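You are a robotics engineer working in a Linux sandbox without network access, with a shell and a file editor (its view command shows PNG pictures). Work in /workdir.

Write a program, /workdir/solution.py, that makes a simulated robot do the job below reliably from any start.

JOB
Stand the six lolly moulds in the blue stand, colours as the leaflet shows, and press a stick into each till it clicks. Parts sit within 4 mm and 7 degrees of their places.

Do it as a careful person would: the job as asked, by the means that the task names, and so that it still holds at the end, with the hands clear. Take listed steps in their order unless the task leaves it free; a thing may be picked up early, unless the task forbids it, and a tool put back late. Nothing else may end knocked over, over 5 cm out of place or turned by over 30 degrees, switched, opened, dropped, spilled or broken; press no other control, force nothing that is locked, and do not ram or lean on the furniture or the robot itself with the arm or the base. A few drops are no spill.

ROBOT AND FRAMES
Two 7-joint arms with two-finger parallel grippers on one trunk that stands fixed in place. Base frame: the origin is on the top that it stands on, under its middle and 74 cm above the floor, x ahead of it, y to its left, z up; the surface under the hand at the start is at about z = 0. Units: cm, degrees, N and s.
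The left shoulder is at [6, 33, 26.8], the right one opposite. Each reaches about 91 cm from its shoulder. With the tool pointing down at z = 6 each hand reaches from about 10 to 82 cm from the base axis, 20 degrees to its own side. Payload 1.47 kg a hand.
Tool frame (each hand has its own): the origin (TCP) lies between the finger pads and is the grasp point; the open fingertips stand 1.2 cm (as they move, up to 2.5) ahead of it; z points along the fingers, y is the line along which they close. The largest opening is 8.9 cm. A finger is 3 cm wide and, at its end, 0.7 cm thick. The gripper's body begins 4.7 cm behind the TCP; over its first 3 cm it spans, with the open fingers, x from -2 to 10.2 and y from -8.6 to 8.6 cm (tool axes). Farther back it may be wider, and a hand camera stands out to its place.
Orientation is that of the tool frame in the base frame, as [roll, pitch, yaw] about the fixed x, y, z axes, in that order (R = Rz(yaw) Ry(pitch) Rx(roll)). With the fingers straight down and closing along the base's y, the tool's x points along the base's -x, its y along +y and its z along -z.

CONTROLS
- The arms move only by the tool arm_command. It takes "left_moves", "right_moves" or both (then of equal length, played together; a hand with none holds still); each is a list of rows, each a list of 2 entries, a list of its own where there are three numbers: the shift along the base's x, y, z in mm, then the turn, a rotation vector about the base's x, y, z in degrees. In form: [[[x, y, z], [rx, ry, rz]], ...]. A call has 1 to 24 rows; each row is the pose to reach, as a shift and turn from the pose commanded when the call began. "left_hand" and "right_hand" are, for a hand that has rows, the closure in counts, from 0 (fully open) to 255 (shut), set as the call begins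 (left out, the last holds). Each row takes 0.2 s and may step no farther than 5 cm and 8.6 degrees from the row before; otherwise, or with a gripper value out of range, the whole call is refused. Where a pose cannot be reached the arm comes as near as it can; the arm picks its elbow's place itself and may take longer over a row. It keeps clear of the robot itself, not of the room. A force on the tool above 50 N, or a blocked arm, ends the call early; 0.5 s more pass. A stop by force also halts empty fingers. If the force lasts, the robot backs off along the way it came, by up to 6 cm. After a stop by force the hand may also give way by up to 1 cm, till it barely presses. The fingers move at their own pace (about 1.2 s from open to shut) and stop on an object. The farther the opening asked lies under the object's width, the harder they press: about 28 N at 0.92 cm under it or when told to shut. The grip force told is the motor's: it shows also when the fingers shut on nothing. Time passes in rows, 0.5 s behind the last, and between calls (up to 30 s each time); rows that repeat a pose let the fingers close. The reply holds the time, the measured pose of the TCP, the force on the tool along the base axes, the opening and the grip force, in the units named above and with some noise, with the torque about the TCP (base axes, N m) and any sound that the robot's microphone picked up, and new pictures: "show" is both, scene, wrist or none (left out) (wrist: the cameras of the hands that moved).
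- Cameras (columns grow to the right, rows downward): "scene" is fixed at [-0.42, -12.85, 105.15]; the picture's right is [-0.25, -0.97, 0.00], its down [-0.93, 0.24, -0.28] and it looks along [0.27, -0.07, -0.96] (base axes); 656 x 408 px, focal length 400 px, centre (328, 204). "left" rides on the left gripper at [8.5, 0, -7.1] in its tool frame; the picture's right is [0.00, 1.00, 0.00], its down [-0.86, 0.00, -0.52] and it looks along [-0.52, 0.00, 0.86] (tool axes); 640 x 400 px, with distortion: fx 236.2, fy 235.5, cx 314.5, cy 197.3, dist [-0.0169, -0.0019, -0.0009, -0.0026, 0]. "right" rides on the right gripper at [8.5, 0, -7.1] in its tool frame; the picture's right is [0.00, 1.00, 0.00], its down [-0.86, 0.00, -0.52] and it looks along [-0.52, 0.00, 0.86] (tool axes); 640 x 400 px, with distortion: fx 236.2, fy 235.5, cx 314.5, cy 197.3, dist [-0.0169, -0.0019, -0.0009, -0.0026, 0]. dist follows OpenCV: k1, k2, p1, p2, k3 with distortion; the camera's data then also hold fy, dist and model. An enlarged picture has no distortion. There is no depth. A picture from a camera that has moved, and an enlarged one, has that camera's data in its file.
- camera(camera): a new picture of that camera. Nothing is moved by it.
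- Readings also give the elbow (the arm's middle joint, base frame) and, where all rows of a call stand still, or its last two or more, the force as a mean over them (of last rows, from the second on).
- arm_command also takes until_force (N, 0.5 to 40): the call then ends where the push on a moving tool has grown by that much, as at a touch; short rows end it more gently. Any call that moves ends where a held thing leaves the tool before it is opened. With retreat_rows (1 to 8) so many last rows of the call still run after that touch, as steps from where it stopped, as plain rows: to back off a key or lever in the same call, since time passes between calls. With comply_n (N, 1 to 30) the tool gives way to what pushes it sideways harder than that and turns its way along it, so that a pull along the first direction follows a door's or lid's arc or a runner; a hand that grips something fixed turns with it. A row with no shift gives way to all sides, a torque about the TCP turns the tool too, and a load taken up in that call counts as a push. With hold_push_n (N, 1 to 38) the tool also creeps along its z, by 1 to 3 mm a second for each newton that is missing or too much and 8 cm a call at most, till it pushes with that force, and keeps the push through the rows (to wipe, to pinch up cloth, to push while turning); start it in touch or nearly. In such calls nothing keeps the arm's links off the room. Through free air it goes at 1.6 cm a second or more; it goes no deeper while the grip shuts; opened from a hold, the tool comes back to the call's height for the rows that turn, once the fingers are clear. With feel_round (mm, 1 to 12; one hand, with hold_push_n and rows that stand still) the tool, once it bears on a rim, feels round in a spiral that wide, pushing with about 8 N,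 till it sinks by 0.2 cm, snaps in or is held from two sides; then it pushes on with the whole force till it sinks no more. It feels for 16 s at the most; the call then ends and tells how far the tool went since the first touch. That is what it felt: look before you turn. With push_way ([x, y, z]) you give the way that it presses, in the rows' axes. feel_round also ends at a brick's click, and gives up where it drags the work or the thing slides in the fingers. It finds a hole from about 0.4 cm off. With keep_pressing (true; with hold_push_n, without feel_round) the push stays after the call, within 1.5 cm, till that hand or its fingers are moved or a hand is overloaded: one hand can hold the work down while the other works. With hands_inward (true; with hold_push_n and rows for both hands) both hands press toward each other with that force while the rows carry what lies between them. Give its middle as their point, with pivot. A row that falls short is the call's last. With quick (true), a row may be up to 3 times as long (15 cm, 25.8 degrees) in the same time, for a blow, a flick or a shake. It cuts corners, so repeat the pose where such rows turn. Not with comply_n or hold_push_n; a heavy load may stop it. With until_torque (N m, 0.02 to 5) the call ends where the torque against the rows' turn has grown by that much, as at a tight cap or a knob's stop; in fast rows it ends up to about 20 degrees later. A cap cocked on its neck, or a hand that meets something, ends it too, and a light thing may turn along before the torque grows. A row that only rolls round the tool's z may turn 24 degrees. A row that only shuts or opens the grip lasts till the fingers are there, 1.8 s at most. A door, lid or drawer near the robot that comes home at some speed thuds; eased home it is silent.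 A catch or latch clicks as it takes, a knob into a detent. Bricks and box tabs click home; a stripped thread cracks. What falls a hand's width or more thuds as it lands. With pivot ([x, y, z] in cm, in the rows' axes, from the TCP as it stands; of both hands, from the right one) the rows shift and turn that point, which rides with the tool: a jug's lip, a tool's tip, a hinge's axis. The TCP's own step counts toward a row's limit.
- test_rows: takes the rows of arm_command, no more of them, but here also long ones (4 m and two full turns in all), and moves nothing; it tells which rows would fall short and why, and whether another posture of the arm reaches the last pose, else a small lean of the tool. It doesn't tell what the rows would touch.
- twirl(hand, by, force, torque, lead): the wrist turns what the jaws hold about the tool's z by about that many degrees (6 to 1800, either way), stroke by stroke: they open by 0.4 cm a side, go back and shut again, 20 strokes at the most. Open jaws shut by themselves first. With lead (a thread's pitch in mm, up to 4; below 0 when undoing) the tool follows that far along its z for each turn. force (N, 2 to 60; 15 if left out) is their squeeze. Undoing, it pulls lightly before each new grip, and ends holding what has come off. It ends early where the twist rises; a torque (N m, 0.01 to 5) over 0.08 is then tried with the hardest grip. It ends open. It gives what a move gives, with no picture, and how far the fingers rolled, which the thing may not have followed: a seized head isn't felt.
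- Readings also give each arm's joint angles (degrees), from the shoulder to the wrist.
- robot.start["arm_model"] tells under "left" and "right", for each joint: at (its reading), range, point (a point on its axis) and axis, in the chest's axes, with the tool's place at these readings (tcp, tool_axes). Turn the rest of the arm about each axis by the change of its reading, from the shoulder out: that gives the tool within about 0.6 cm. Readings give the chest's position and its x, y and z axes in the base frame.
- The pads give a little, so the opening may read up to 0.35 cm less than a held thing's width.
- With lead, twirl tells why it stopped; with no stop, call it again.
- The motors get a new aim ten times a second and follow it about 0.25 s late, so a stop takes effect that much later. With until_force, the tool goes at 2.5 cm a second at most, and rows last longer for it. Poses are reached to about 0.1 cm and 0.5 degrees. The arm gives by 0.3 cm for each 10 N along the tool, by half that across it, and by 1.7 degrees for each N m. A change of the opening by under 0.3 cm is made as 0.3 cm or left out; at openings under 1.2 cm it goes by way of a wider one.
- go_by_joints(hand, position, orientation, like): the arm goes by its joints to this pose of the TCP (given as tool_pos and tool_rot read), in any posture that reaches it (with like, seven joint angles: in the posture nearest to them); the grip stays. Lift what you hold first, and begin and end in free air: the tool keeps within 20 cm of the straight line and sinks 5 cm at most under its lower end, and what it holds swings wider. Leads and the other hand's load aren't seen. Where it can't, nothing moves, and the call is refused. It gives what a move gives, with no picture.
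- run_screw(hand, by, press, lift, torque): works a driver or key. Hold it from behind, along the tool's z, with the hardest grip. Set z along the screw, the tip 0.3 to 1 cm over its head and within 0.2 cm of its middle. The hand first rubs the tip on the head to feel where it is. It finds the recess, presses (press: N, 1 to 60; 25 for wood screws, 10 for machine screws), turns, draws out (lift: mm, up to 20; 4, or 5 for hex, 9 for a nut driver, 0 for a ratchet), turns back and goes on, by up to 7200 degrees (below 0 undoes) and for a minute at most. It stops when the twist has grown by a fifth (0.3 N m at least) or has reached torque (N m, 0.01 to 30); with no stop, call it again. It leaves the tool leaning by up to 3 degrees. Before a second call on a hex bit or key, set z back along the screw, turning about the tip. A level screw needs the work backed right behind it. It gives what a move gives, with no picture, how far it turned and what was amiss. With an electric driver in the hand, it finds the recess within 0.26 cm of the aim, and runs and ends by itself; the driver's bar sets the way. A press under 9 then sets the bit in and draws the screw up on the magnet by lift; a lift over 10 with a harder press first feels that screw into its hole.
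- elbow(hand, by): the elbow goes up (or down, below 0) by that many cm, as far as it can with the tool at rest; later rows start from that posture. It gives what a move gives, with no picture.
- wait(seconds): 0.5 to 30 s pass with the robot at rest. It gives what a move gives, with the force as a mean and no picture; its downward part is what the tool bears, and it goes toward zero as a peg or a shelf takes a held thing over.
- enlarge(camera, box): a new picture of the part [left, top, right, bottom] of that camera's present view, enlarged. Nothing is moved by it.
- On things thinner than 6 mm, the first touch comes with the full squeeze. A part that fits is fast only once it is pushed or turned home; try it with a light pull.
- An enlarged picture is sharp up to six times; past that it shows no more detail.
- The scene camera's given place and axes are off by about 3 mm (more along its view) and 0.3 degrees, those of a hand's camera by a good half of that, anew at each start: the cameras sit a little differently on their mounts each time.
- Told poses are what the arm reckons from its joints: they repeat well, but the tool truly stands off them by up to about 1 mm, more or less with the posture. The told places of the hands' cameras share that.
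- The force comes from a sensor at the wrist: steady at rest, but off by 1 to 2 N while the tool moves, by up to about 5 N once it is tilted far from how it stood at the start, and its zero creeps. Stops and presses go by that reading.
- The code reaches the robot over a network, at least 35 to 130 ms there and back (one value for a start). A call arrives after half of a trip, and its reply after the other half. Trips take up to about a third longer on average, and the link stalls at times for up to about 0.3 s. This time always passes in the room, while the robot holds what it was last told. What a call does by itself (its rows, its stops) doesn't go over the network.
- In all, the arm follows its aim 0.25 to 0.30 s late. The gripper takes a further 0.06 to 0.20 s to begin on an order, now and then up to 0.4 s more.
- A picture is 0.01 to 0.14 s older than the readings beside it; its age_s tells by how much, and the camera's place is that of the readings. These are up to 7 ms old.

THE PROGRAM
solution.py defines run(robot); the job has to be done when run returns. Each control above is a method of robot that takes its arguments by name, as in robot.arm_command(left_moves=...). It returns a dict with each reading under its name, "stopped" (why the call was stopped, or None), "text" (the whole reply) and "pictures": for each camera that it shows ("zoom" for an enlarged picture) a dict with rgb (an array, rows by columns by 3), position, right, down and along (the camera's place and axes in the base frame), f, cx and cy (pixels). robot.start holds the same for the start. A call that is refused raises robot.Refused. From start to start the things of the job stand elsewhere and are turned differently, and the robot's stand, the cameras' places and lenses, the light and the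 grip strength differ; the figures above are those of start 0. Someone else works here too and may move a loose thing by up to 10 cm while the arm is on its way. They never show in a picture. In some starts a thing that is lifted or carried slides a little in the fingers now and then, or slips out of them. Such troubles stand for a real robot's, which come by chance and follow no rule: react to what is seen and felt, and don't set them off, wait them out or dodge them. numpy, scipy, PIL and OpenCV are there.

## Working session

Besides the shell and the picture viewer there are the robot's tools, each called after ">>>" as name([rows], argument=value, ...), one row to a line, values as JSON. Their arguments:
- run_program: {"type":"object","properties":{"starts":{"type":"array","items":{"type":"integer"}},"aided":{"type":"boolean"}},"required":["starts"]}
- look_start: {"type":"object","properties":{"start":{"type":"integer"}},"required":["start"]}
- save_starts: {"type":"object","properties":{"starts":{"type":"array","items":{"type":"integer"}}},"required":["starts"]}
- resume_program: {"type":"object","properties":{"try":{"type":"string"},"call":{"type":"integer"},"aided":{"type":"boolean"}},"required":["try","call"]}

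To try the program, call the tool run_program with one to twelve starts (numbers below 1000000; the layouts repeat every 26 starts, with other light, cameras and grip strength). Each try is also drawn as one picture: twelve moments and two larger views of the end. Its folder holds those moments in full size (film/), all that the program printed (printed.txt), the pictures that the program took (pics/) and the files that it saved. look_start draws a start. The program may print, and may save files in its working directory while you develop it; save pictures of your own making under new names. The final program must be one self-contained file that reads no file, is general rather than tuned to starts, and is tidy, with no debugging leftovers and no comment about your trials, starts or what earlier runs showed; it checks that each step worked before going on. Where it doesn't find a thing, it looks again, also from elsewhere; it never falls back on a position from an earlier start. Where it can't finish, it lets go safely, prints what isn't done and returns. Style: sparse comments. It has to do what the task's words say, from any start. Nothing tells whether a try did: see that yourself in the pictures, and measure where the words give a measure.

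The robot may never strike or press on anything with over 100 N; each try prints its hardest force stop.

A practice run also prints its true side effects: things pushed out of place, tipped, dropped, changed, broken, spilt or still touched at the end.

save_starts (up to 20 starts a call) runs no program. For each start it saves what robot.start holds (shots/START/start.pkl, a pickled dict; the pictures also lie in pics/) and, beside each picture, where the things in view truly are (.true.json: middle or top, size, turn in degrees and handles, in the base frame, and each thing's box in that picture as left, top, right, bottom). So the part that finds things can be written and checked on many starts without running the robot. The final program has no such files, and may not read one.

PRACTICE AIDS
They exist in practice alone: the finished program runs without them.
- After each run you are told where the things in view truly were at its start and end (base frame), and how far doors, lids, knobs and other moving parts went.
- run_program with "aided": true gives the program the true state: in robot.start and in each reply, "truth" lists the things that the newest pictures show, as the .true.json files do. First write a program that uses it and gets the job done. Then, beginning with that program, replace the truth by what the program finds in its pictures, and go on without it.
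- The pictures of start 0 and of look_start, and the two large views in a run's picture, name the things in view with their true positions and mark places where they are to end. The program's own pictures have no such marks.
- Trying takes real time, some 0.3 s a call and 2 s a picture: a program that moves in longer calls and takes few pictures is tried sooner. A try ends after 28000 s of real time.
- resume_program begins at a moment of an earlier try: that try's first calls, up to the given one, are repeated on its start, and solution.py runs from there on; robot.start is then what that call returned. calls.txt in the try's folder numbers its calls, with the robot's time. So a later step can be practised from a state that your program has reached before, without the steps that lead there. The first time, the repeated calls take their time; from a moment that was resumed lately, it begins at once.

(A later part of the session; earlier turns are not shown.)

```bash
cd /workdir && cat dev/p3_things.py dev/p4_scene.py
```

```text
# ---------------------------------------------------------------- the things

def slab(length, width, low, high, x=0.0, y=0.0):
    return x - length / 2, x + length / 2, y - width / 2, y + width / 2, low, high


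def ring(length, width, z, pitch):
    return along_loop(outline(length, width, 0.01, z), pitch)[0]


@cache
def skin(boxes, pitch):
    """Points on the surface of the union of the boxes."""
    points = np.vstack([lattice(box, pitch) for box in boxes])
    limits, exposed = np.array(boxes), np.zeros(len(points), bool)
    for nudge in np.vstack([np.eye(3), -np.eye(3)]) * 0.01:
        p = (points + nudge)[:, None]
        exposed |= ~((p >= limits[:, ::2] - 1e-6) & (p <= limits[:, 1::2] + 1e-6)).all(2).any(1)
    return points[exposed]


class Thing:
    """Boxes give its bulk, loops its sharp edges and hulls the convex parts of its outline."""

    boxes, loops, hulls = [], [], []
    outlined = None
    pitch = 0.5

    def __init__(self, place):
        self.pose = place

    @property
    def cloud(self):
        return apply(self.pose, skin(tuple(map(tuple, self.boxes)), self.pitch))

    @property
    def middle(self):
        return apply(self.pose, np.reshape(self.boxes, (-1, 3, 2)).mean((0, 2)))

    def distance(self, points):
        local, boxes = apply(inv(self.pose), points)[:, None], np.array(self.boxes)
        beyond = np.maximum(boxes[:, ::2] - local, local - boxes[:, 1::2])
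        return (norm(np.maximum(beyond, 0), axis=2) + np.minimum(beyond.max(2), 0)).min(1)

    def hides(self, eye, points, slack):
        back = inv(self.pose)
        eye, rays = apply(back, eye), np.float32((points - eye) @ back[:3, :3].T).T + np.float32(1e-7)
        end = 1 - slack / norm(rays, axis=0)
        hidden = np.zeros(len(points), bool)
        for box in self.boxes:
            low, high = (np.float32(np.array(box[k::2]) - eye)[:, None] / rays for k in (0, 1))
            enter, leave = np.minimum(low, high).max(0), np.maximum(low, high).min(0)
            hidden |= (enter < leave) & (enter < end) & (enter > 0)
        return hidden

    def solids(self):
        return [apply(self.pose, h) for h in self.hulls or map(corners, self.boxes)]

    def edges(self, view):
        """Points on its edges, and their directions."""
        loops = [along_loop(apply(self.pose, loop), self.pitch) for loop in self.loops]
        return loops + contour(view, [apply(self.pose, h) for h in self.hulls])


def contour(view, hulls, common=False):
    """The outline of all the hulls together, or of the part of the picture that they have in common."""
    rims = [h[cv2.convexHull(np.float32(view.project(h)), returnPoints=False)[:, 0]] for h in hulls]
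    found = []
    for rim in rims:
        points, ways = along_loop(rim, 0.3)
        keep = np.ones(len(points), bool)
        for other in rims:
            if other is not rim:
                keep &= within(view.project(other), view.project(points)) == common
        found.append((points[keep], ways[keep]))
    return found


def within(polygon, uv):
    sides = np.roll(polygon, -1, 0) - polygon
    offset = uv[:, None] - polygon
    return (sides[:, 0] * offset[..., 1] - sides[:, 1] * offset[..., 0] >= -norm(sides, axis=1)).all(1)


class Hand(Thing):
    pitch = 0.8

    def __init__(self, place, width, parts=None):
        super().__init__(place)
        half = hand_boxes(round(width, 1))[:parts]
        self.boxes = [*half, *half[:, [0, 1, 3, 2, 4, 5]] * (1, 1, -1, -1, 1, 1)]


class Region(Thing):
    def __init__(self, middle, size, height):
        super().__init__(shift(*middle[:2]))
        self.boxes = [slab(size, size, 0, height)]


class OpenFingers(Thing):
    hulls = [corners(box) * (1, side, 1) for side in (1, -1)
             for box in ((-1.5, 1.5, 4.45, 5.2, -2.7, 1.12), (-0.8, 0.8, 5.0, 5.77, -2.7, 0.25))]
    outlined = "dark"


class Trunk(Thing):
    boxes = [slab(10, 10, 0, 4.2), (-12, 6.4, -3.2, 3.2, 4, 9.5), (-5, 0, -2, 2, 9, 60)]
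    boxes += [slab(12, 12, 0, 34, 6, y) for y in (33, -33)]
    pitch = 1.0


class Leaflet(Thing):
    """A card that leans back, with y pointing away from the reader."""

    colour = "cool"
    face = shift(y=-9.88) @ turn("x", 60.2)
    boxes = [(-21.7, 21.7, 0.573 * z - 10.3, 9.7, z, z + 2.1) for z in np.arange(13) * 2.1]
    pitch = 1.2
    drawn = [(-21, 21, 0.6, 30.6), (-20, 20, 1.3, 27.5), (-10, 10, 1.3, 14.4), (0, 10, 14.4, 27.5), (10.6, 19.6, 4.1, 9.8)]
    loops = list(apply(face, [corners((*d, 0, 0))[[0, 2, 6, 4]] for d in drawn]))
    template = contrast(apply(face, np.vstack([lattice((-18, -12.5, 18.8, 20.4, 0, 0), 1.1),
                                               lattice((11.5, 18.5, 5, 9, 0, 0), 2.2)])),
                        apply(face, np.vstack([lattice((-19, -11, 15.5, 23.5, 0, 0), 8),
                                               lattice((11, 19, 2, 11.5, 0, 0), 10),
                                               lattice((-16, 16, 29, 29, 0, 0), 8)])))
    step_icons = apply(face, [(-1.5, 25.9, 0), (8.6, 25.9, 0), (18.6, 25.9, 0)])
    finished_row = apply(face, [(2.1, 7.3, 0), (4.45, 6.7, 0), (6.85, 6.1, 0)])


class Wall(Thing):
    """The room behind the leaflet, which the arms keep out of."""

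    boxes = [(-75, 75, 10, 10, 0, 66)]
    pitch = 3.0


class Stand(Thing):
    colour = "blue"
    seats = [shift(x, y, 0.8) for y in (3.6, -3.6) for x in (-7.2, 0, 7.2)]
    boxes = [slab(22.4, 14, 0, 0.5)] + [slab(5.1, 3.8, 0.5, 3.6, *s[:2, 3]) for s in seats]
    loops = [outline(22.4, 14, 1.4, 0.4)] + [outline(*size, 3.6) + (*s[:2, 3], 0) for s in seats
                                            for size in ((5.15, 3.85, 0.7), (4.65, 3.35, 0.5))]
    template = contrast(np.vstack([lattice(slab(20.4, 12, 0, 0), 3), ring(18.6, 10.2, 3, 3)]), ring(25.4, 17, 0, 2))


class Tray(Thing):
    colour = "pale"
    boxes = [slab(0.6, 22, 0, 1.3, x=x) for x in (-12.2, 12.2)] + [slab(25, 0.6, 0, 1.3, y=y) for y in (-10.7, 10.7)]
    loops = [outline(25, 22, 1.2, 1.2)]
    template = contrast(ring(22.6, 19.6, 1, 1.5), ring(27.4, 24.4, 1, 1.5))
    posts = []

    def floor(self, points):
        return 0.5 * (np.abs(apply(inv(self.pose), points)[:, :2]) < (12.5, 11)).all(1)


class StickTray(Tray):
    posts = [(x, y) for x in (-7.5, 0, 7.5) for y in (5, -5)]
    boxes = Tray.boxes + [slab(*size, 0.5, 6.2, *p) for p in posts for size in ((2.8, 1.5), (2.2, 2.1))]
    loops = Tray.loops + [outline(*size, 6.2) + (*p, 0) for p in posts for size in ((2.8, 2.1, 0.5), (1.5, 0.85, 0.05))]


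class Grasp(NamedTuple):
    pose: np.ndarray  # the tool in the part's frame, before the fingers close
    settled: np.ndarray  # the same once the pads have squared the part up
    site: str
    width: float
    opening: float
    cost: float


def both_ways(grasps):
    return [g._replace(pose=g.pose @ m, settled=g.settled @ m) for g in grasps for m in (np.eye(4), HALF_TURN)]


class Mould(Thing):
    """Its origin is under its foot. The filling shows through the wall and through the opening."""

    name, colour, outlined = "mould", "fruit", "vivid"
    boxes = [slab(4.4, 2.4, 4, 8), slab(3.7, 3.1, 4, 8), slab(4.1, 2.8, 0, 4)]
    hulls = [loft((3.8, 2.5, 0.5, 0.15), (4.3, 3.0, 0.6, 7.05))]
    window = [outline(3.75, 2.45, 0.35, z) for z in (7.35, 8)]
    core = np.vstack([lattice(slab(2.6, 1.4, 6.3, 6.3), 0.7), lattice(slab(2, 1, 1.8, 4.8), 1.5)])
    pitch = 0.35
    spread, elbow_room, least_support = (0.7, 0.7, 0.3, 0.3, 0.3, 20), 2.6, 3.0
    seat, pinch = np.eye(4), 0.5

    def hue(self, views):
        return hue(views, apply(self.pose, lattice(slab(1.6, 0.8, 7.3, 7.3), 0.4)))

    def edges(self, view):
        return super().edges(view) + contour(view, [apply(self.pose, w) for w in self.window], common=True)

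    @staticmethod
    @cache
    def attitudes():
        return [shift(z=0.25)]

    @staticmethod
    @cache
    def grasps():
        found = []
        for (yaw, width), lean, aside, high, play in itertools.product(
                ((0, 3.1), (90, 4.4)), (0, 15, -15), (0, 0.7, -0.7), (0, 1), (1.8, 1.0)):
            m = turn("z", yaw) @ shift(aside, 0, 6.8 + high) @ turn("y", lean) @ shift(z=1.2) @ DOWN
            cost = yaw / 200 + abs(lean) / 30 + abs(aside) + 0.5 * high + (1.8 - play) / 2
            found.append(Grasp(m, m, "top", width, width + play, cost))
        return both_ways(found)


class Stick(Thing):
    """Its origin is under the flange, with z towards the handle."""

    name, colour, outlined = "stick", "green", "green"
    boxes = [slab(2.2, 1.2, 1.8, 4.25), slab(1.8, 1.2, 0.4, 1.8), slab(5, 2.7, 0, 0.4), slab(4, 3.7, 0, 0.4),
             slab(3.6, 2.3, -0.7, 0), slab(1.15, 0.3, -5.95, -0.7)]
    hulls = [loft((1.6, 1.2, 0.3, 0.4), (2.2, 1.2, 0.3, 3.4), (2.1, 1.2, 0.3, 3.9), (1.6, 0.9, 0.3, 4.25)),
             loft((5, 3.7, 0.8, 0), (5, 3.7, 0.8, 0.4)),
             loft((3.6, 2.3, 0.35, 0), (3.6, 2.3, 0.35, -0.35), (3.25, 1.95, 0.3, -0.7)),
             loft((1.15, 0.3, 0.02, -0.7), (1.15, 0.3, 0.02, -5.5), (0.7, 0.3, 0.02, -5.95))]
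    core = np.vstack([lattice(slab(1, 0, 1.2, 3.8), 1.0), ring(4.2, 2.9, 0.1, 1.0), lattice(slab(0, 0, -5.4, -0.5), 0.5)])
    pitch = 0.35
    spread, elbow_room, least_support = (0.7, 0.7, 0.7, 15, 15, 15), 1.5, 4.0
    seat, pinch = shift(z=7.95), OPEN

    @staticmethod
    @cache
    def attitudes():
        """Upright in a post or a socket, and the ways in which it may lie or lean."""
        found = [shift(z=6.9)]
        for lean, spin, lift in itertools.product((30, 50, 61, 72, 81, 90, 100, 109, 118), (0, 45, 90, 135), (0.25, 1.1)):
            m = turn("x", lean) @ turn("z", spin)
            found.append(shift(z=lift - apply(m, np.vstack(Stick.hulls))[:, 2].min()) @ m)
        return found

    @staticmethod
    @cache
    def grasps():
        """Grasps at the "top" are fit for pressing it home; the others only for handing it over."""
        tops = [(shift(z=3.2 + high) @ DOWN, high) for high in (0, 0.8)]
        found = [Grasp(m, m, "top", 1.2, 2.8, high) for m, high in tops]
        own = Stick(np.eye(4)).cloud
        # site, turn that brings the closing line onto y, width, where along the stick, half sizes of the patch, cost
        sites = [("handle", 0, 1.2, 2.9, 0.6, 0.8, 0.0), ("handle", 90, 2.2, 3.3, 0.3, 0.2, 0.2),
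                 ("flange", 0, 3.7, 0.2, 1.5, 0.1, 0.4), ("flange", 90, 5.0, 0.2, 0.9, 0.1, 0.4),
                 ("blade", 0, 0.3, -3.8, 0.4, 1.2, 0.0), ("blade", 90, 1.15, -3.8, 0.1, 1.2, 0.8)]
        for site, yaw, width, along, half_x, half_z, cost in sites:
            patch = lattice((-half_x, half_x, 0, 0, -half_z, half_z), 0.4)
            tip, shut = fingertip(width), hand_boxes(width + 0.5)
            for angle, depth, aside in itertools.product(range(0, 360, 15), (-0.2, 0.5, 1.0, 1.7), (0, 0.9, -0.9)):
                m = turn("y", angle) @ shift(aside, 0, depth - tip)
                local = apply(inv(m), patch)
                bite = np.minimum(1.5 - np.abs(local[:, 0]), tip - local[:, 2]).max()
                m = shift(z=along) @ turn("z", yaw) @ m
                if bite < 0.55 or clearance(m, shut, own) < 0.2:
                    continue
                for askew, play in ((0, 1.7), (0, 1.0)) + ((20, 1.7), (-20, 1.7)) * (cost < 0.3):
                    if clearance(turn("z", askew) @ m, hand_boxes(width + play), own) > 0.25:
                        total = cost + max(1.2 - bite, 0) + 0.2 * abs(aside) + 0.3 * max(0.5 - depth, 0)
                        total += abs(askew) / 30 + (1.7 - play) / 2
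                        found.append(Grasp(turn("z", askew) @ m, m, site, width, width + play, total))
        return both_ways(found)


# ---------------------------------------------------------------- the table as known

TABLE = (4, 80, -85, 65)


def around(points, margin):
    points = np.reshape(points, (-1, 3))
    return np.column_stack([points.min(0) - margin, points.max(0) + margin])[:2].ravel()


def locate(kind, views, area, things, last=None):
    """Finds the leaflet, the stand or a tray in the area. Returns None if it isn't there."""
    yaws = range(0, 360 if kind is Leaflet else 180, 4)
    score, _, place = match(views, kind.colour, [kind.template], area, 0.8, yaws)[0]
    guesses = [kind(place)] * (score > 0.25) + ([kind(last.pose)] if last else [])
    for guess in guesses:
        cover = things + [guess] * (kind is not Leaflet)
        guess.agreement = refine(guess, views, cover, (1.5, 1.5, 0.1, 0.15, 0.15, 5), (1.0, 0.6, 0.3, 0.15))
    best = max(guesses, key=lambda g: g.agreement, default=None)
    if best is None or best.agreement < 0.2:
        return None
    if last:
        best.pose = nearer_flip(best.pose, last.pose)
    return best


class Scene:
    def __init__(self):
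        self.fixed = [Trunk(np.eye(4))]
        self.leaflet = self.stand = self.hues = None
        self.trays = {}
        self.loose = {Mould: [], Stick: []}
        self.done = {Mould: set(), Stick: set()}

    def seat(self, kind, k):
        return self.stand.pose @ Stand.seats[k] @ kind.seat

    def seated(self):
        return [kind(self.seat(kind, k)) for kind, seats in self.done.items() for k in seats]

    def things(self, *skip):
        found = self.fixed + [self.stand, *self.trays.values()] + self.loose[Mould] + self.loose[Stick] + self.seated()
        return [thing for thing in found if thing and thing not in skip]

    def floor(self, points):
        return max((tray.floor(points).max() for tray in self.trays.values()), default=0.0)

    def find_fixtures(self, views):
        if not self.leaflet and (leaflet := locate(Leaflet, views, TABLE, [])):
            self.leaflet = leaflet
            self.fixed += [leaflet, Wall(leaflet.pose)]
        if self.leaflet and not self.stand and (stand := locate(Stand, views, TABLE, self.fixed)):
            stand.pose = nearer_flip(stand.pose, self.leaflet.pose)
            self.stand = stand
        return self.stand is not None

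    def follow_stand(self, views, cover=()):
        things = self.things(self.stand) + list(cover)
        stand = locate(Stand, views, around(self.stand.pose[:3, 3], 14), things, self.stand)
        self.stand = stand or self.stand
        return stand is not None

    def follow_tray(self, kind, views, spots):
        last = self.trays.get(kind)
        middle = last.pose[:3, 3] if last else np.median(spots, axis=0)
        if sum(view.sees(middle[None])[0] for view in views) >= min(len(views), 2):
            tray = locate(Tray if kind is Mould else StickTray, views, around(middle, 13), self.things(last), last)
            if tray:
                self.trays[kind] = tray

    def spots(self, kind, views):
        """Places where wide views show the colour of this kind of part."""
        blobs = [contrast(lattice(slab(1, 1, z, z + 1), 0.5), []) for z in (1.5, 6.5)]
        found = match(views, kind.colour, blobs, TABLE, 0.6, [0], self.fixed + self.seated(), count=12)
        return [place[:3, 3] for score, _, place in found if score > 0.3]

    def find_parts(self, kind, views, area):
        """Lists the loose parts of this kind in the area anew."""
        def inside(part):
            return area[0] < part.pose[0, 3] < area[1] and area[2] < part.pose[1, 3] < area[3]

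        self.loose[kind] = [part for part in self.loose[kind] if not inside(part)]
        things, attitudes = self.things(), kind.attitudes()
        templates = [contrast(apply(m, kind.core), []) for m in attitudes]
        yaws = range(0, 360, 10) if kind is Stick else range(0, 180, 30)
        hits = match(views, kind.colour, templates, area, 0.45, yaws, self.cover(), count=8, apart=2.5)
        hits = [kind(place @ attitudes[index]) for score, index, place in hits[:6000] if score > 0.1]
        guesses = [kind(m) for m in self.niches(kind)]
        for seed in distinct(hits, 12, 2.5):
            guesses += distinct((h for h in hits if norm((h.pose - seed.pose)[:2, 3]) < 2), 12, 1.2, 22)
        wanted = 6 - len(self.done[kind]) - len(self.loose[kind])
        found = explain(self.evidence(kind, views), list(filter(inside, guesses)), wanted, things)
        for part in found:
            part.shade = part.hue(views) if kind is Mould else None
        self.loose[kind] += found

    def niches(self, kind):
        """Where a part may stand upright: in a socket, a mould or a post."""
        places = [self.seat(kind, k) for k in range(6) if k not in self.done[kind]]
        if kind is Stick and Stick in self.trays:
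            places += [self.trays[Stick].pose @ flat(*post, yaw, 6.9) for post in StickTray.posts for yaw in (0, 20, -20)]
        return places

    def cover(self):
        return [t for t in self.things(*self.loose[Mould], *self.loose[Stick]) if not isinstance(t, (Wall, Trunk))]

    def evidence(self, kind, views, *skip):
        """The colour of this kind that the known things, but those skipped, don't account for."""
        known = [t for t in self.things(*skip) if isinstance(t, (kind, Leaflet))]
        return Evidence(views, kind.colour, self.cover() + self.loose[Mould if kind is Stick else Stick]).without(known)

    def flavour(self, shade):
        return int(np.abs(self.hues - shade).argmin())

    def follow_part(self, part, view):
        """Refines a part and its neighbours in a close view. Tells whether they are all as expected."""
        kind = type(part)
        for tray in self.trays.values():
            if tray.posts and gap(tray.pose, part.pose) < 18:
                self.follow_tray(Stick, [view], None)
        for other in self.loose[kind]:
            if gap(other.pose, part.pose) < 14:
                moved = copy.copy(other)
                spread = np.multiply(kind.spread, 0.4)
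                if refine(moved, [view], self.things(other), spread, (0.5, 0.3, 0.15, 0.1)) > 0.22:
                    other.pose = moved.pose
                elif other is part:
                    return False
        return (self.evidence(kind, [view], part).support(part) > kind.least_support / 2
                and self.evidence(kind, [view]).left_over(Region(part.middle, 11, 7)) < 2.5
                and (kind is Stick or self.flavour(part.hue([view])) == self.flavour(part.shade)))
```

```bash
cd /workdir && cat dev/p5_arm.py && sed -n 1,330p dev/p6_job.py
```

```text
# ---------------------------------------------------------------- the arms

LENS = frame((0, 1, 0), (-0.517, 0, 0.856), (8.5, 0, -7.1))


def viewpoint(target, distance, yaw, lean):
    """The tool's pose whose camera looks back at the target from this side."""
    eye = target + distance * (np.sin(np.radians(lean)) * ray(yaw) + (0, 0, np.cos(np.radians(lean))))
    return pose(at=eye) @ turn("z", yaw) @ turn("y", lean - 17) @ DOWN @ pose(at=-LENS[:3, 3])


class Arm:
    def __init__(self, robot, name, readings):
        self.robot, self.name, self.readings = robot, name, readings
        self.side = 1 if name == "left" else -1
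        self.shoulder = np.array(robot.start["arm_model"][name]["point"][0][:2], float)
        self.aim = self.tool
        self.mount_error = np.zeros(3)
        self.part = self.grasp = self.in_hand = None
        self.parked = False
        self.sounds = ""

    @property
    def tool(self):
        axes = Rotation.from_euler("xyz", self.readings[self.name + "_tool_rot"], degrees=True)
        return pose(axes.as_matrix(), self.readings[self.name + "_tool_pos"])

    @property
    def width(self):
        return self.readings[self.name + "_width"]

    def bearing(self, m):
        return heading(m[:2, 3] - self.shoulder)

    def radius(self, m):
        return norm(m[:2, 3] - self.shoulder)

    def wrist_turn(self, tool):
        """The last joint's approximate angle from its middle at this pose."""
        return wrap(swing_and_spin(tool)[1] - self.bearing(tool))

    def strain(self, tool):
        """A cost for poses near the limits of the arm's reach and of its wrist."""
        wrist = self.radius(tool @ shift(z=-22))
        if not 14 < wrist < 64 or abs(self.wrist_turn(tool)) > 162:
            return np.inf
        return max(wrist - 54, 19 - wrist, 0) / 5 + (self.wrist_turn(tool) / 170) ** 4

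    def polar(self, bearing, radius, height, lean=0, yaw=0):
        return flat(*(self.shoulder + radius * ray(bearing)[:2]), bearing + yaw, height) @ turn("y", -lean) @ DOWN

    def arc(self, start, goal, pull=0):
        """Poses that swing round the shoulder and keep the wrist off its stop."""
        joint = self.readings[self.name + "_joint angles"][6] * self.side
        a, b = (np.array([self.bearing(m), self.radius(m), m[2, 3], self.wrist_turn(m), *swing_and_spin(m)[0]])
                for m in (start, goal))
        a[3] = joint + wrap(a[3] - joint)
        d = b - a
        length = norm((np.radians(d[0]) * max(a[1], b[1]), abs(d[1]) + 3 * pull, d[2]))
        angle = abs(d[0] + d[3]) + np.degrees(norm(d[4:]))
        count = int(1.25 * max(length / (3.2 if self.part else 4.4), angle / 8.0)) + 1
        poses = []
        for t in np.arange(1, count + 1) / count:
            c = a + d * (t - 0.038 * np.sin(2 * np.pi * t))
            place = (*(self.shoulder + (c[1] - pull * np.sin(np.pi * t)) * ray(c[0])[:2]), c[2])
            poses.append(twist(np.r_[place, c[4:]]) @ turn("z", c[0] + c[3]) @ DOWN)
        return poses

    def moves(self, poses):
        return {self.name + "_moves": [
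            [(10 * (m[:3, 3] - self.aim[:3, 3])).tolist(),
             Rotation.from_matrix(m[:3, :3] @ self.aim[:3, :3].T).as_rotvec(degrees=True).tolist()] for m in poses]}

    def reaches(self, poses):
        some = poses[::-1][::len(poses) // 24 + 1][::-1]
        return "fall short" not in self.robot.test_rows(**self.moves(some))["text"]

    def play(self, poses, width=None, loaded=False, **options):
        """Moves through the poses. Returns why it stopped early, or None."""
        if width is not None:
            options[self.name + "_hand"] = int(np.clip(round(255 * (1 - width / 8.95)), 0, 255))
        self.sounds, self.parked = "", False
        for first in range(0, len(poses), 21):
            part = poses[first:first + 21]
            reply = self.robot.arm_command(**self.moves(part), **options)
            self.readings.update(reply)
            self.sounds += " ".join(s for s in reply["text"].splitlines() if s.startswith("heard"))
            short = not loaded and (gap(part[-1], self.tool) > 0.6 or angle_between(part[-1], self.tool) > 3)
            if reply["stopped"] or short:
                self.aim = self.tool
                return reply["stopped"] or "the arm fell short"
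            self.aim = part[-1] if loaded else blend(part[-1], self.tool, 0.3)
        return None

    def follow(self, poses, **options):
        if reason := self.play(poses, **options):
            raise Setback(reason)

    def line(self, goal, step=3.5, **options):
        return self.play(straight(self.aim, goal, step), **options)

    def grip(self, width):
        self.play([self.aim], width=width, loaded=True)

    def holds(self):
        return (self.part is not None and self.readings[self.name + "_finger_force"] > 4
                and self.width > 0.7 * self.grasp.width)

    def load(self):
        """The held part where it is now."""
        if self.part:
            self.part.pose = self.tool @ self.in_hand
        return [self.part] if self.part else []

    def bulk(self, width):
        boxes = hand_boxes(max(width, self.width))
        if self.part:
            points = apply(self.in_hand, np.vstack(self.part.hulls))
            low, high = points.min(0), points.max(0)
            boxes = np.vstack([boxes, (low[0], high[0], 0, max(high[1], -low[1]), low[2], high[2])])
        return boxes

    def look(self, points=None):
        lens = self.robot.start["pictures"][self.name]
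        size = np.array(lens["rgb"].shape[1::-1])
        low, high = (0, 0), size
        if points is not None:
            local = apply(inv(self.tool @ LENS), points)
            uv = lens["f"] * local[:, :2] / np.maximum(local[:, 2:], 1) + (lens["cx"], lens["cy"])
            low = np.clip(uv.min(0), 0, size - 110)
            high = np.clip(uv.max(0), low + 110, size)
        reply = self.robot.enlarge(camera=self.name, box=[int(v) for v in (*low, *high)])
        return View(reply["pictures"]["zoom"], self.tool, self.width).corrected(self.mount_error)


# ---------------------------------------------------------------- the job

# bearing, radius, height, lean and yaw of the tool for a look across the table
FIRST_LOOKS = {"left": [(-45, 30, 40, 12, 15), (-45, 34, 38, 52, 0)],
               "right": [(-40, 34, 39, 15, 30), (0, 34, 39, 50, 0), (35, 40, 39, 50, -10), (45, 40, 39, 15, -35)]}
FURTHER_LOOKS = {"left": [(-20, 22, 40, 25, 40), (-60, 30, 40, 0, -60)],
                 "right": [(-75, 30, 39, 25, 0), (-20, 30, 39, 0, 110), (20, 26, 39, 30, 0), (60, 34, 39, 0, -120)]}


def crowding(room):
    """The cost of so little room beside the hand."""
    return np.inf if room < -0.3 else 2 * max(0.8 - room, 0) + 10 * max(0.3 - room, 0)


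class Job:
    def __init__(self, robot):
        readings = dict(robot.start)
        self.arms = [Arm(robot, name, readings) for name in ("left", "right")]
        self.scene = Scene()
        self.steps = [(kind, k) for kind in (Mould, Stick) for k in range(6)]
        self.flavours = {}
        self.stale = set()
        self.leads = {Mould: [], Stick: []}
        self.misses = []

    def other(self, arm):
        return self.arms[arm is self.arms[0]]

    def todo(self):
        return [(kind, k) for kind, k in self.steps if k not in self.scene.done[kind]]

    # ---- getting about

    def obstacles(self, *skip):
        return np.vstack([thing.cloud for thing in self.scene.things(*skip)])

    def route(self, arm, goal, width=0.0, onward=()):
        """A clear way to the goal from which the arm can also go onward, or None."""
        other = self.other(arm)
        cloud = np.vstack([self.obstacles()] + [t.cloud for t in [Hand(other.tool, other.width), *other.load()]])
        boxes = arm.bulk(width)
        first, last = (clearance(m, boxes, cloud) for m in (arm.aim, goal))
        if last < 0.3:
            return None
        refusals = 0
        for height, pull in ((0, 0), (20, 0), (26, 0), (26, 8), (33, 0), (33, 8), (40, 0), (40, 16)):
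            a, b = (shift(z=max(height - m[2, 3], 0)) @ m for m in (arm.aim, goal))
            path = straight(arm.aim, a) + arm.arc(a, b, pull) + straight(b, goal)
            if all(clearance(m, boxes, cloud) > min(2.5, first - 0.3 + gap(m, arm.aim) / 5, last - 0.3 + gap(m, goal) / 5)
                   for m in path):
                if arm.reaches(path + list(onward)):
                    return path
                if (refusals := refusals + 1) == 2:
                    break
        return None

    def travel(self, arm, goals, width=None):
        """Goes to the first of the goals that there is a way to, and tells whether there was one."""
        for goal in goals:
            if path := self.route(arm, goal, width or 0.0):
                arm.follow(path, width=width)
                return True
        return False

    def park(self, arm):
        if not arm.parked:
            bearings = (25, 0, -15, -35) if arm.side > 0 else (-35, -60, -10)
            arm.parked = self.travel(arm, (arm.polar(b, 22 if arm.side > 0 else 30, 39) for b in bearings))

    # ---- looking

    def sweep(self, looks):
        views = {}
        for arm in self.arms:
            views[arm] = [arm.look() for look in looks[arm.name] if self.travel(arm, [arm.polar(*look)], OPEN)]
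            if arm.side > 0:
                arm.parked = self.travel(arm, [arm.polar(-15, 20, 40)])
        return views

    def survey(self):
        for arm in self.arms:
            high = shift(z=max(38 - arm.aim[2, 3], 0)) @ arm.aim
            near = pose(high[:3, :3], arm.polar(arm.bearing(high), 28, high[2, 3])[:3, 3])
            arm.play(straight(arm.aim, high) + straight(high, near), width=OPEN)
        views = []
        for arm, own in self.sweep(FIRST_LOOKS).items():
            arm.mount_error = mount_error(own or [arm.look()])
            views += [view.corrected(arm.mount_error) for view in own]
        if not self.scene.find_fixtures(views):
            views += sum(self.sweep(FURTHER_LOOKS).values(), [])
            if not self.scene.find_fixtures(views):
                raise Setback("the leaflet or the stand is not to be seen")
        self.read_leaflet()
        for kind in (Mould, Stick):
            self.leads[kind] = self.scene.spots(kind, views)
            self.search(kind)
        if len(self.scene.loose[Mould]) < 6:
            raise Setback("not all the moulds are to be seen")
        self.scene.hues = np.sort([m.shade for m in self.scene.loose[Mould]]).reshape(3, 2).mean(1)

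    def read_leaflet(self):
        """Learns which colour each step sets and which column it ends in."""
        leaflet, arm = self.scene.leaflet, self.arms[1]
        spots = apply(leaflet.pose, np.vstack([Leaflet.step_icons, Leaflet.finished_row]))
        for aside, radius in ((0, 32), (15, 28), (-15, 28), (0, 22)):
            if not self.travel(arm, [arm.polar(arm.bearing(leaflet.pose) + aside, radius, 38, 50, -aside)], OPEN):
                continue
            view = arm.look(apply(leaflet.pose, Leaflet.loops[0]))
            clear = refine(leaflet, [view], [], (0.5, 0.5, 0.2, 0.5, 0.5, 1.5), (0.6, 0.4, 0.3)) > 0.3
            spots = apply(leaflet.pose, np.vstack([Leaflet.step_icons, Leaflet.finished_row]))
            if clear and view.sees(spots).all():
                hues = np.reshape([hue([view], spot + lattice(slab(0.5, 0.5, 0, 0), 0.25)) for spot in spots], (2, 3))
                if np.diff(np.sort(hues)).min() > 10 and np.abs(np.diff(np.sort(hues), axis=0)).max() < 20:
                    by_step, by_column = hues.argsort().argsort().tolist()
                    self.flavours = {k: by_column[k % 3] for k in range(6)}
                    self.steps[:6] = [(Mould, by_column.index(f) + row) for f in by_step for row in (0, 3)]
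                    return
        raise Setback("the leaflet cannot be read")

    def look_around(self, area, sides):
        """Close views of an area from several sides."""
        box = corners((*area, 1, 8))
        middle = box.mean(0)
        arm = min(self.arms, key=lambda a: a.radius(pose(at=middle)) + 18 * (a.side > 0))
        self.park(self.other(arm))
        if arm.wrist_turn(arm.aim) > 0:
            sides = sides[::-1]
        views = []
        for yaw, lean in sides:
            goals = (viewpoint(middle, distance, arm.bearing(pose(at=middle)) + yaw + d, slant)
                     for distance, d, slant in ((34, 0, lean), (38, 25, lean), (38, -25, lean), (38, 0, -lean / 2 - 5)))
            if self.travel(arm, (goal for goal in goals if arm.strain(goal) < np.inf), OPEN):
                views.append(arm.look(box))
        if not views:
            raise Setback("there is no way to look at that place")
        return views

    def search(self, kind):
        """Finds the parts of a kind that aren't in place yet, starting where they were last seen."""
        scene = self.scene
        spots = [part.middle for part in scene.loose[kind]] + self.leads[kind]
        sides = [(-70, 22), (0, 0), (70, 22)] if kind is Mould else [(-120, 26), (0, 0), (0, 26), (120, 26)]
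        for looks in (FIRST_LOOKS, FURTHER_LOOKS, None):
            while spots:
                group = [spots[0]]
                for _ in range(3):
                    group = [s for s in spots if norm((s - np.mean(group, 0))[:2]) < 24]
                spots = [s for s in spots if not any(s is g for g in group)]
                area = around(group, 7)
                views = self.look_around(area, sides)
                if all(view.sees(scene.stand.pose[None, :3, 3])[0] for view in views):
                    scene.follow_stand(views)
                scene.follow_tray(kind, views, group)
                scene.find_parts(kind, views, area + (-5, 5, -5, 5))
                if len(scene.loose[kind]) + len(scene.done[kind]) == 6 and all(
                        any(norm((s - p.middle)[:2]) < 6 for p in scene.loose[kind]) for s in spots[:0]):
                    spots = []
            if looks is None or len(scene.loose[kind]) + len(scene.done[kind]) == 6:
                break
            spots = scene.spots(kind, sum(self.sweep(looks).values(), []))
        self.leads[kind] = []
        self.stale.discard(kind)

    def fit_held(self, arm, views, cover=()):
        """Measures how the part sits in the hand."""
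        if not arm.holds():
            raise Setback(f"the {arm.part.name} slipped out of the hand")
        part, = arm.load()
        things = self.scene.things() + list(cover)
        evidence = Evidence(views, part.colour, cover)
        spread = (0.6, 0.12, 0.6) + ((1.5, 12, 2) if arm.grasp.site == "top" else (8, 15, 8))
        pivot = shift(z=1.3)
        slides = [pivot @ turn("y", a) @ inv(pivot) @ shift(x, 0, z)
                  for a, x, z in itertools.product((0, 20, -20, 45, -45), (0, 1, -1), (0, 1.2))]
        for group in (slides[:1], slides):
            guesses = [type(part)(arm.tool @ slide @ arm.in_hand) for slide in group]
            for guess in guesses:
                guess.agreement = refine(guess, views, things, spread, (0.6, 0.35, 0.2, 0.1, 0.07), arm.tool[:3, :3])
            best = max(guesses, key=lambda g: g.agreement * evidence.support(g))
            if best.agreement > 0.33:
                break
        if best.agreement < 0.2 or evidence.support(best) < 1.5:
            raise Setback(f"the {part.name} is not to be seen in the hand")
        arm.in_hand = inv(arm.tool) @ best.pose
        arm.load()

    def look_at_hand(self, arm):
        self.fit_held(arm, [arm.look(corners((*around(arm.load()[0].cloud, 2), *np.percentile(arm.part.cloud[:, 2], (0, 100)))))])

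    # ---- picking up

    def pick_options(self, parts, seat):
        """Yields (arm, part, grasp) for taking one of the parts, best first."""
        scene, options, clouds = self.scene, [], {}
        for part in parts:
            cloud = self.obstacles(part)
            clouds[part] = cloud[norm(cloud[:, :2] - part.middle[:2], axis=1) < 32]
            raised = np.vstack([part.cloud[::5] + (0, 0, z) for z in (1, 2, 3.5, 5)])
            buried = sum(other.distance(raised).min() < -0.1 for other in scene.loose[type(part)] if other is not part)
            for grasp in part.grasps():
                if part.pose[2, :3] @ grasp.pose[:3, 2] < -0.76:
                    tool = part.pose @ grasp.pose
                    cost = grasp.cost + (180 - tilt(tool)) / 25 + 4 * buried + 3 * (grasp.site != "top")
                    cost += 1.5 * sum(gap(tool, m) < 1.5 and angle_between(tool, m) < 25 for m in self.misses)
                    for arm in self.arms:
                        direct = arm.radius(seat) < 62
                        options.append((cost + 0.3 * arm.parked + 4 * (not direct), (arm, part, grasp)))

        def surcharge(option):
            arm, part, grasp = option
            tool = part.pose @ grasp.pose
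            strain = arm.strain(tool)
            return strain + crowding(self.room(part, grasp, clouds[part])) if strain < np.inf else strain

        for arm, part, grasp in cheapest(options, surcharge):
            if grasp.site == "top" or next(takes(grasp.settled, grasp.width, False), None):
                yield arm, part, grasp

    def room(self, part, grasp, cloud):
        tool = part.pose @ grasp.pose
        lowest = np.vstack([corners(box) for w in (grasp.width, grasp.opening) for box in hand_boxes(w)[:2]])
        lowest = apply(tool, np.vstack([lowest, lowest * (1, -1, 1)]))
        above = lowest[:, 2].min() - self.scene.floor(lowest)
        return min(clearance(tool, hand_boxes(grasp.opening), cloud, 1.0), 3 * above - 0.1)

    def pick(self, parts, seat):
        for arm, part, grasp in itertools.islice(self.pick_options(parts, seat), 12):
            self.park(self.other(arm))
            tool = part.pose @ grasp.pose
            hovers = (tool @ shift(z=-back) for back in (8, 12))
            if path := next(filter(None, (self.route(arm, m, grasp.opening, [tool]) for m in hovers)), None):
                break
            self.misses.append(tool)
        else:
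            raise Setback("no way to take the next part was found")
        arm.follow(path, width=grasp.opening)
        if not self.scene.follow_part(part, arm.look(Region(part.middle, 15, 8).solids()[0])):
            raise Setback(f"the {part.name} no longer lies as it did")
        cloud = self.obstacles(part)
        alike = [(g.cost + angle_between(g.pose, grasp.pose) / 30, g) for g in part.grasps()
                 if g.site == grasp.site and g.pose[:3, 2] @ grasp.pose[:3, 2] > 0.95
                 and g.pose[:3, 0] @ grasp.pose[:3, 0] > 0.9]
        grasp = next(cheapest(alike, lambda g: crowding(self.room(part, g, cloud))), None)
        if grasp is None:
            self.misses.append(tool)
            raise Setback(f"there is no room for the fingers at the {part.name}")
        tool = part.pose @ grasp.pose
        self.close_on(arm, part, grasp, gap(arm.aim, tool))
        self.scene.loose[type(part)].remove(part)
        up = shift(z=13 - part.cloud[:, 2].min()) @ arm.aim
        first = shift(z=1.5) @ arm.aim
        arm.follow(straight(arm.aim, first, 0.5) + straight(first, up, 1.5))
        return arm

    def close_on(self, arm, part, grasp, back):
        tool = part.pose @ grasp.pose
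        ready = tool @ shift(z=-back)
        arm.follow(straight(arm.aim, ready, 1.0) + [ready], width=grasp.opening)
        if arm.line(tool, 0.5, until_force=6):
            if gap(arm.tool, tool) < 0.4:
                arm.line(arm.aim @ shift(z=-0.15))
            else:
                self.misses.append(tool)
                arm.line(ready)
                raise Setback(f"the fingers met something on their way to the {part.name}")
        arm.grip(grasp.width - part.pinch)
        arm.part, arm.grasp, arm.in_hand = part, grasp, inv(arm.tool) @ tool @ inv(grasp.settled)
        if not arm.holds() or arm.width > grasp.width + 0.4:
            self.misses.append(tool)
            self.release(arm, back)
            raise Setback(f"the fingers missed the {part.name}")

    def release(self, arm, back):
        arm.grip(max(arm.grasp.opening, arm.width + 1.2))
        arm.part = None
        first = arm.aim @ shift(z=-3)
        arm.play(straight(arm.aim, first, 1.0) + straight(first, arm.aim @ shift(z=-back)))

    # ---- from hand to hand

    def meetings(self, giver, grasp):
        """Yields poses of the held stick in which both hands reach it, leaning towards each other."""
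        taker, cloud = self.other(giver), self.obstacles()
        hands = {giver: inv(giver.in_hand), taker: grasp.pose}
        left, right = (hands[arm] for arm in self.arms)
        own = frame(right[:3, 2] - left[:3, 2], right[:3, 2] + left[:3, 2], (left[:3, 3] + right[:3, 3]) / 2)
        options = []
        for x, y, z, yaw in itertools.product((24, 31, 38), (-14, -7, 0, 7, 14), (15, 22), (0, 20, -20, 40, -40)):
            place = frame(ray(90 + yaw), (0, 0, -1), (x, y, z)) @ inv(own)
            cost = abs(x - 31) / 20 + abs(y) / 20 + (z - 15) / 15 + abs(yaw) / 50
            cost += max(24 - norm((x, y) - self.scene.stand.pose[:2, 3]), 0) / 6
            options.append((cost + sum(2 * arm.strain(place @ hand) for arm, hand in hands.items()), place))

        def surcharge(place):
            rooms = (clearance(place @ hands[giver], giver.bulk(6.0), cloud),
                     clearance(place @ hands[taker], hand_boxes(grasp.opening), cloud))
            return 0 if min(rooms) > 3 else np.inf

        return cheapest([o for o in options if o[0] < np.inf], surcharge)

    def hand_over(self, giver, to_top):
        taker, part = self.other(giver), giver.part
        self.park(taker)
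        grasps = itertools.islice(takes(inv(giver.in_hand), giver.width, to_top), 24)
        plans = [(n / 6 + rank + self.plan_cost(giver, grasp, place), grasp, place) for n, grasp in enumerate(grasps)
                 for rank, place in enumerate(itertools.islice(self.meetings(giver, grasp), 2))]
        for _, grasp, place in sorted(plans, key=lambda p: p[0])[:10]:
            if self.travel(giver, [place @ inv(giver.in_hand)]):
                tool = giver.load()[0].pose @ grasp.pose
                if path := self.route(taker, tool @ shift(z=-9), grasp.opening, [tool]):
                    break
        else:
            raise Setback("no way to hand the stick over was found")
        taker.follow(path, width=grasp.opening)
        view = taker.look(corners((*around(part.cloud, 2), *np.percentile(part.cloud[:, 2], (0, 100)))))
        self.fit_held(giver, [view], [Hand(giver.tool, giver.width)])
        if clearance(part.pose @ grasp.pose, hand_boxes(grasp.opening), Hand(giver.tool, giver.width).cloud) < 0.2 \
                or gap(part.pose @ grasp.pose, tool) > 2.5:
            return giver
        self.close_on(taker, part, grasp, 9)
        self.release(giver, 10)
        self.look_at_hand(taker)
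        self.park(giver)
        return taker

    def plan_cost(self, giver, grasp, place):
        return 2 * giver.strain(place @ inv(giver.in_hand)) + 2 * self.other(giver).strain(place @ grasp.pose)
```

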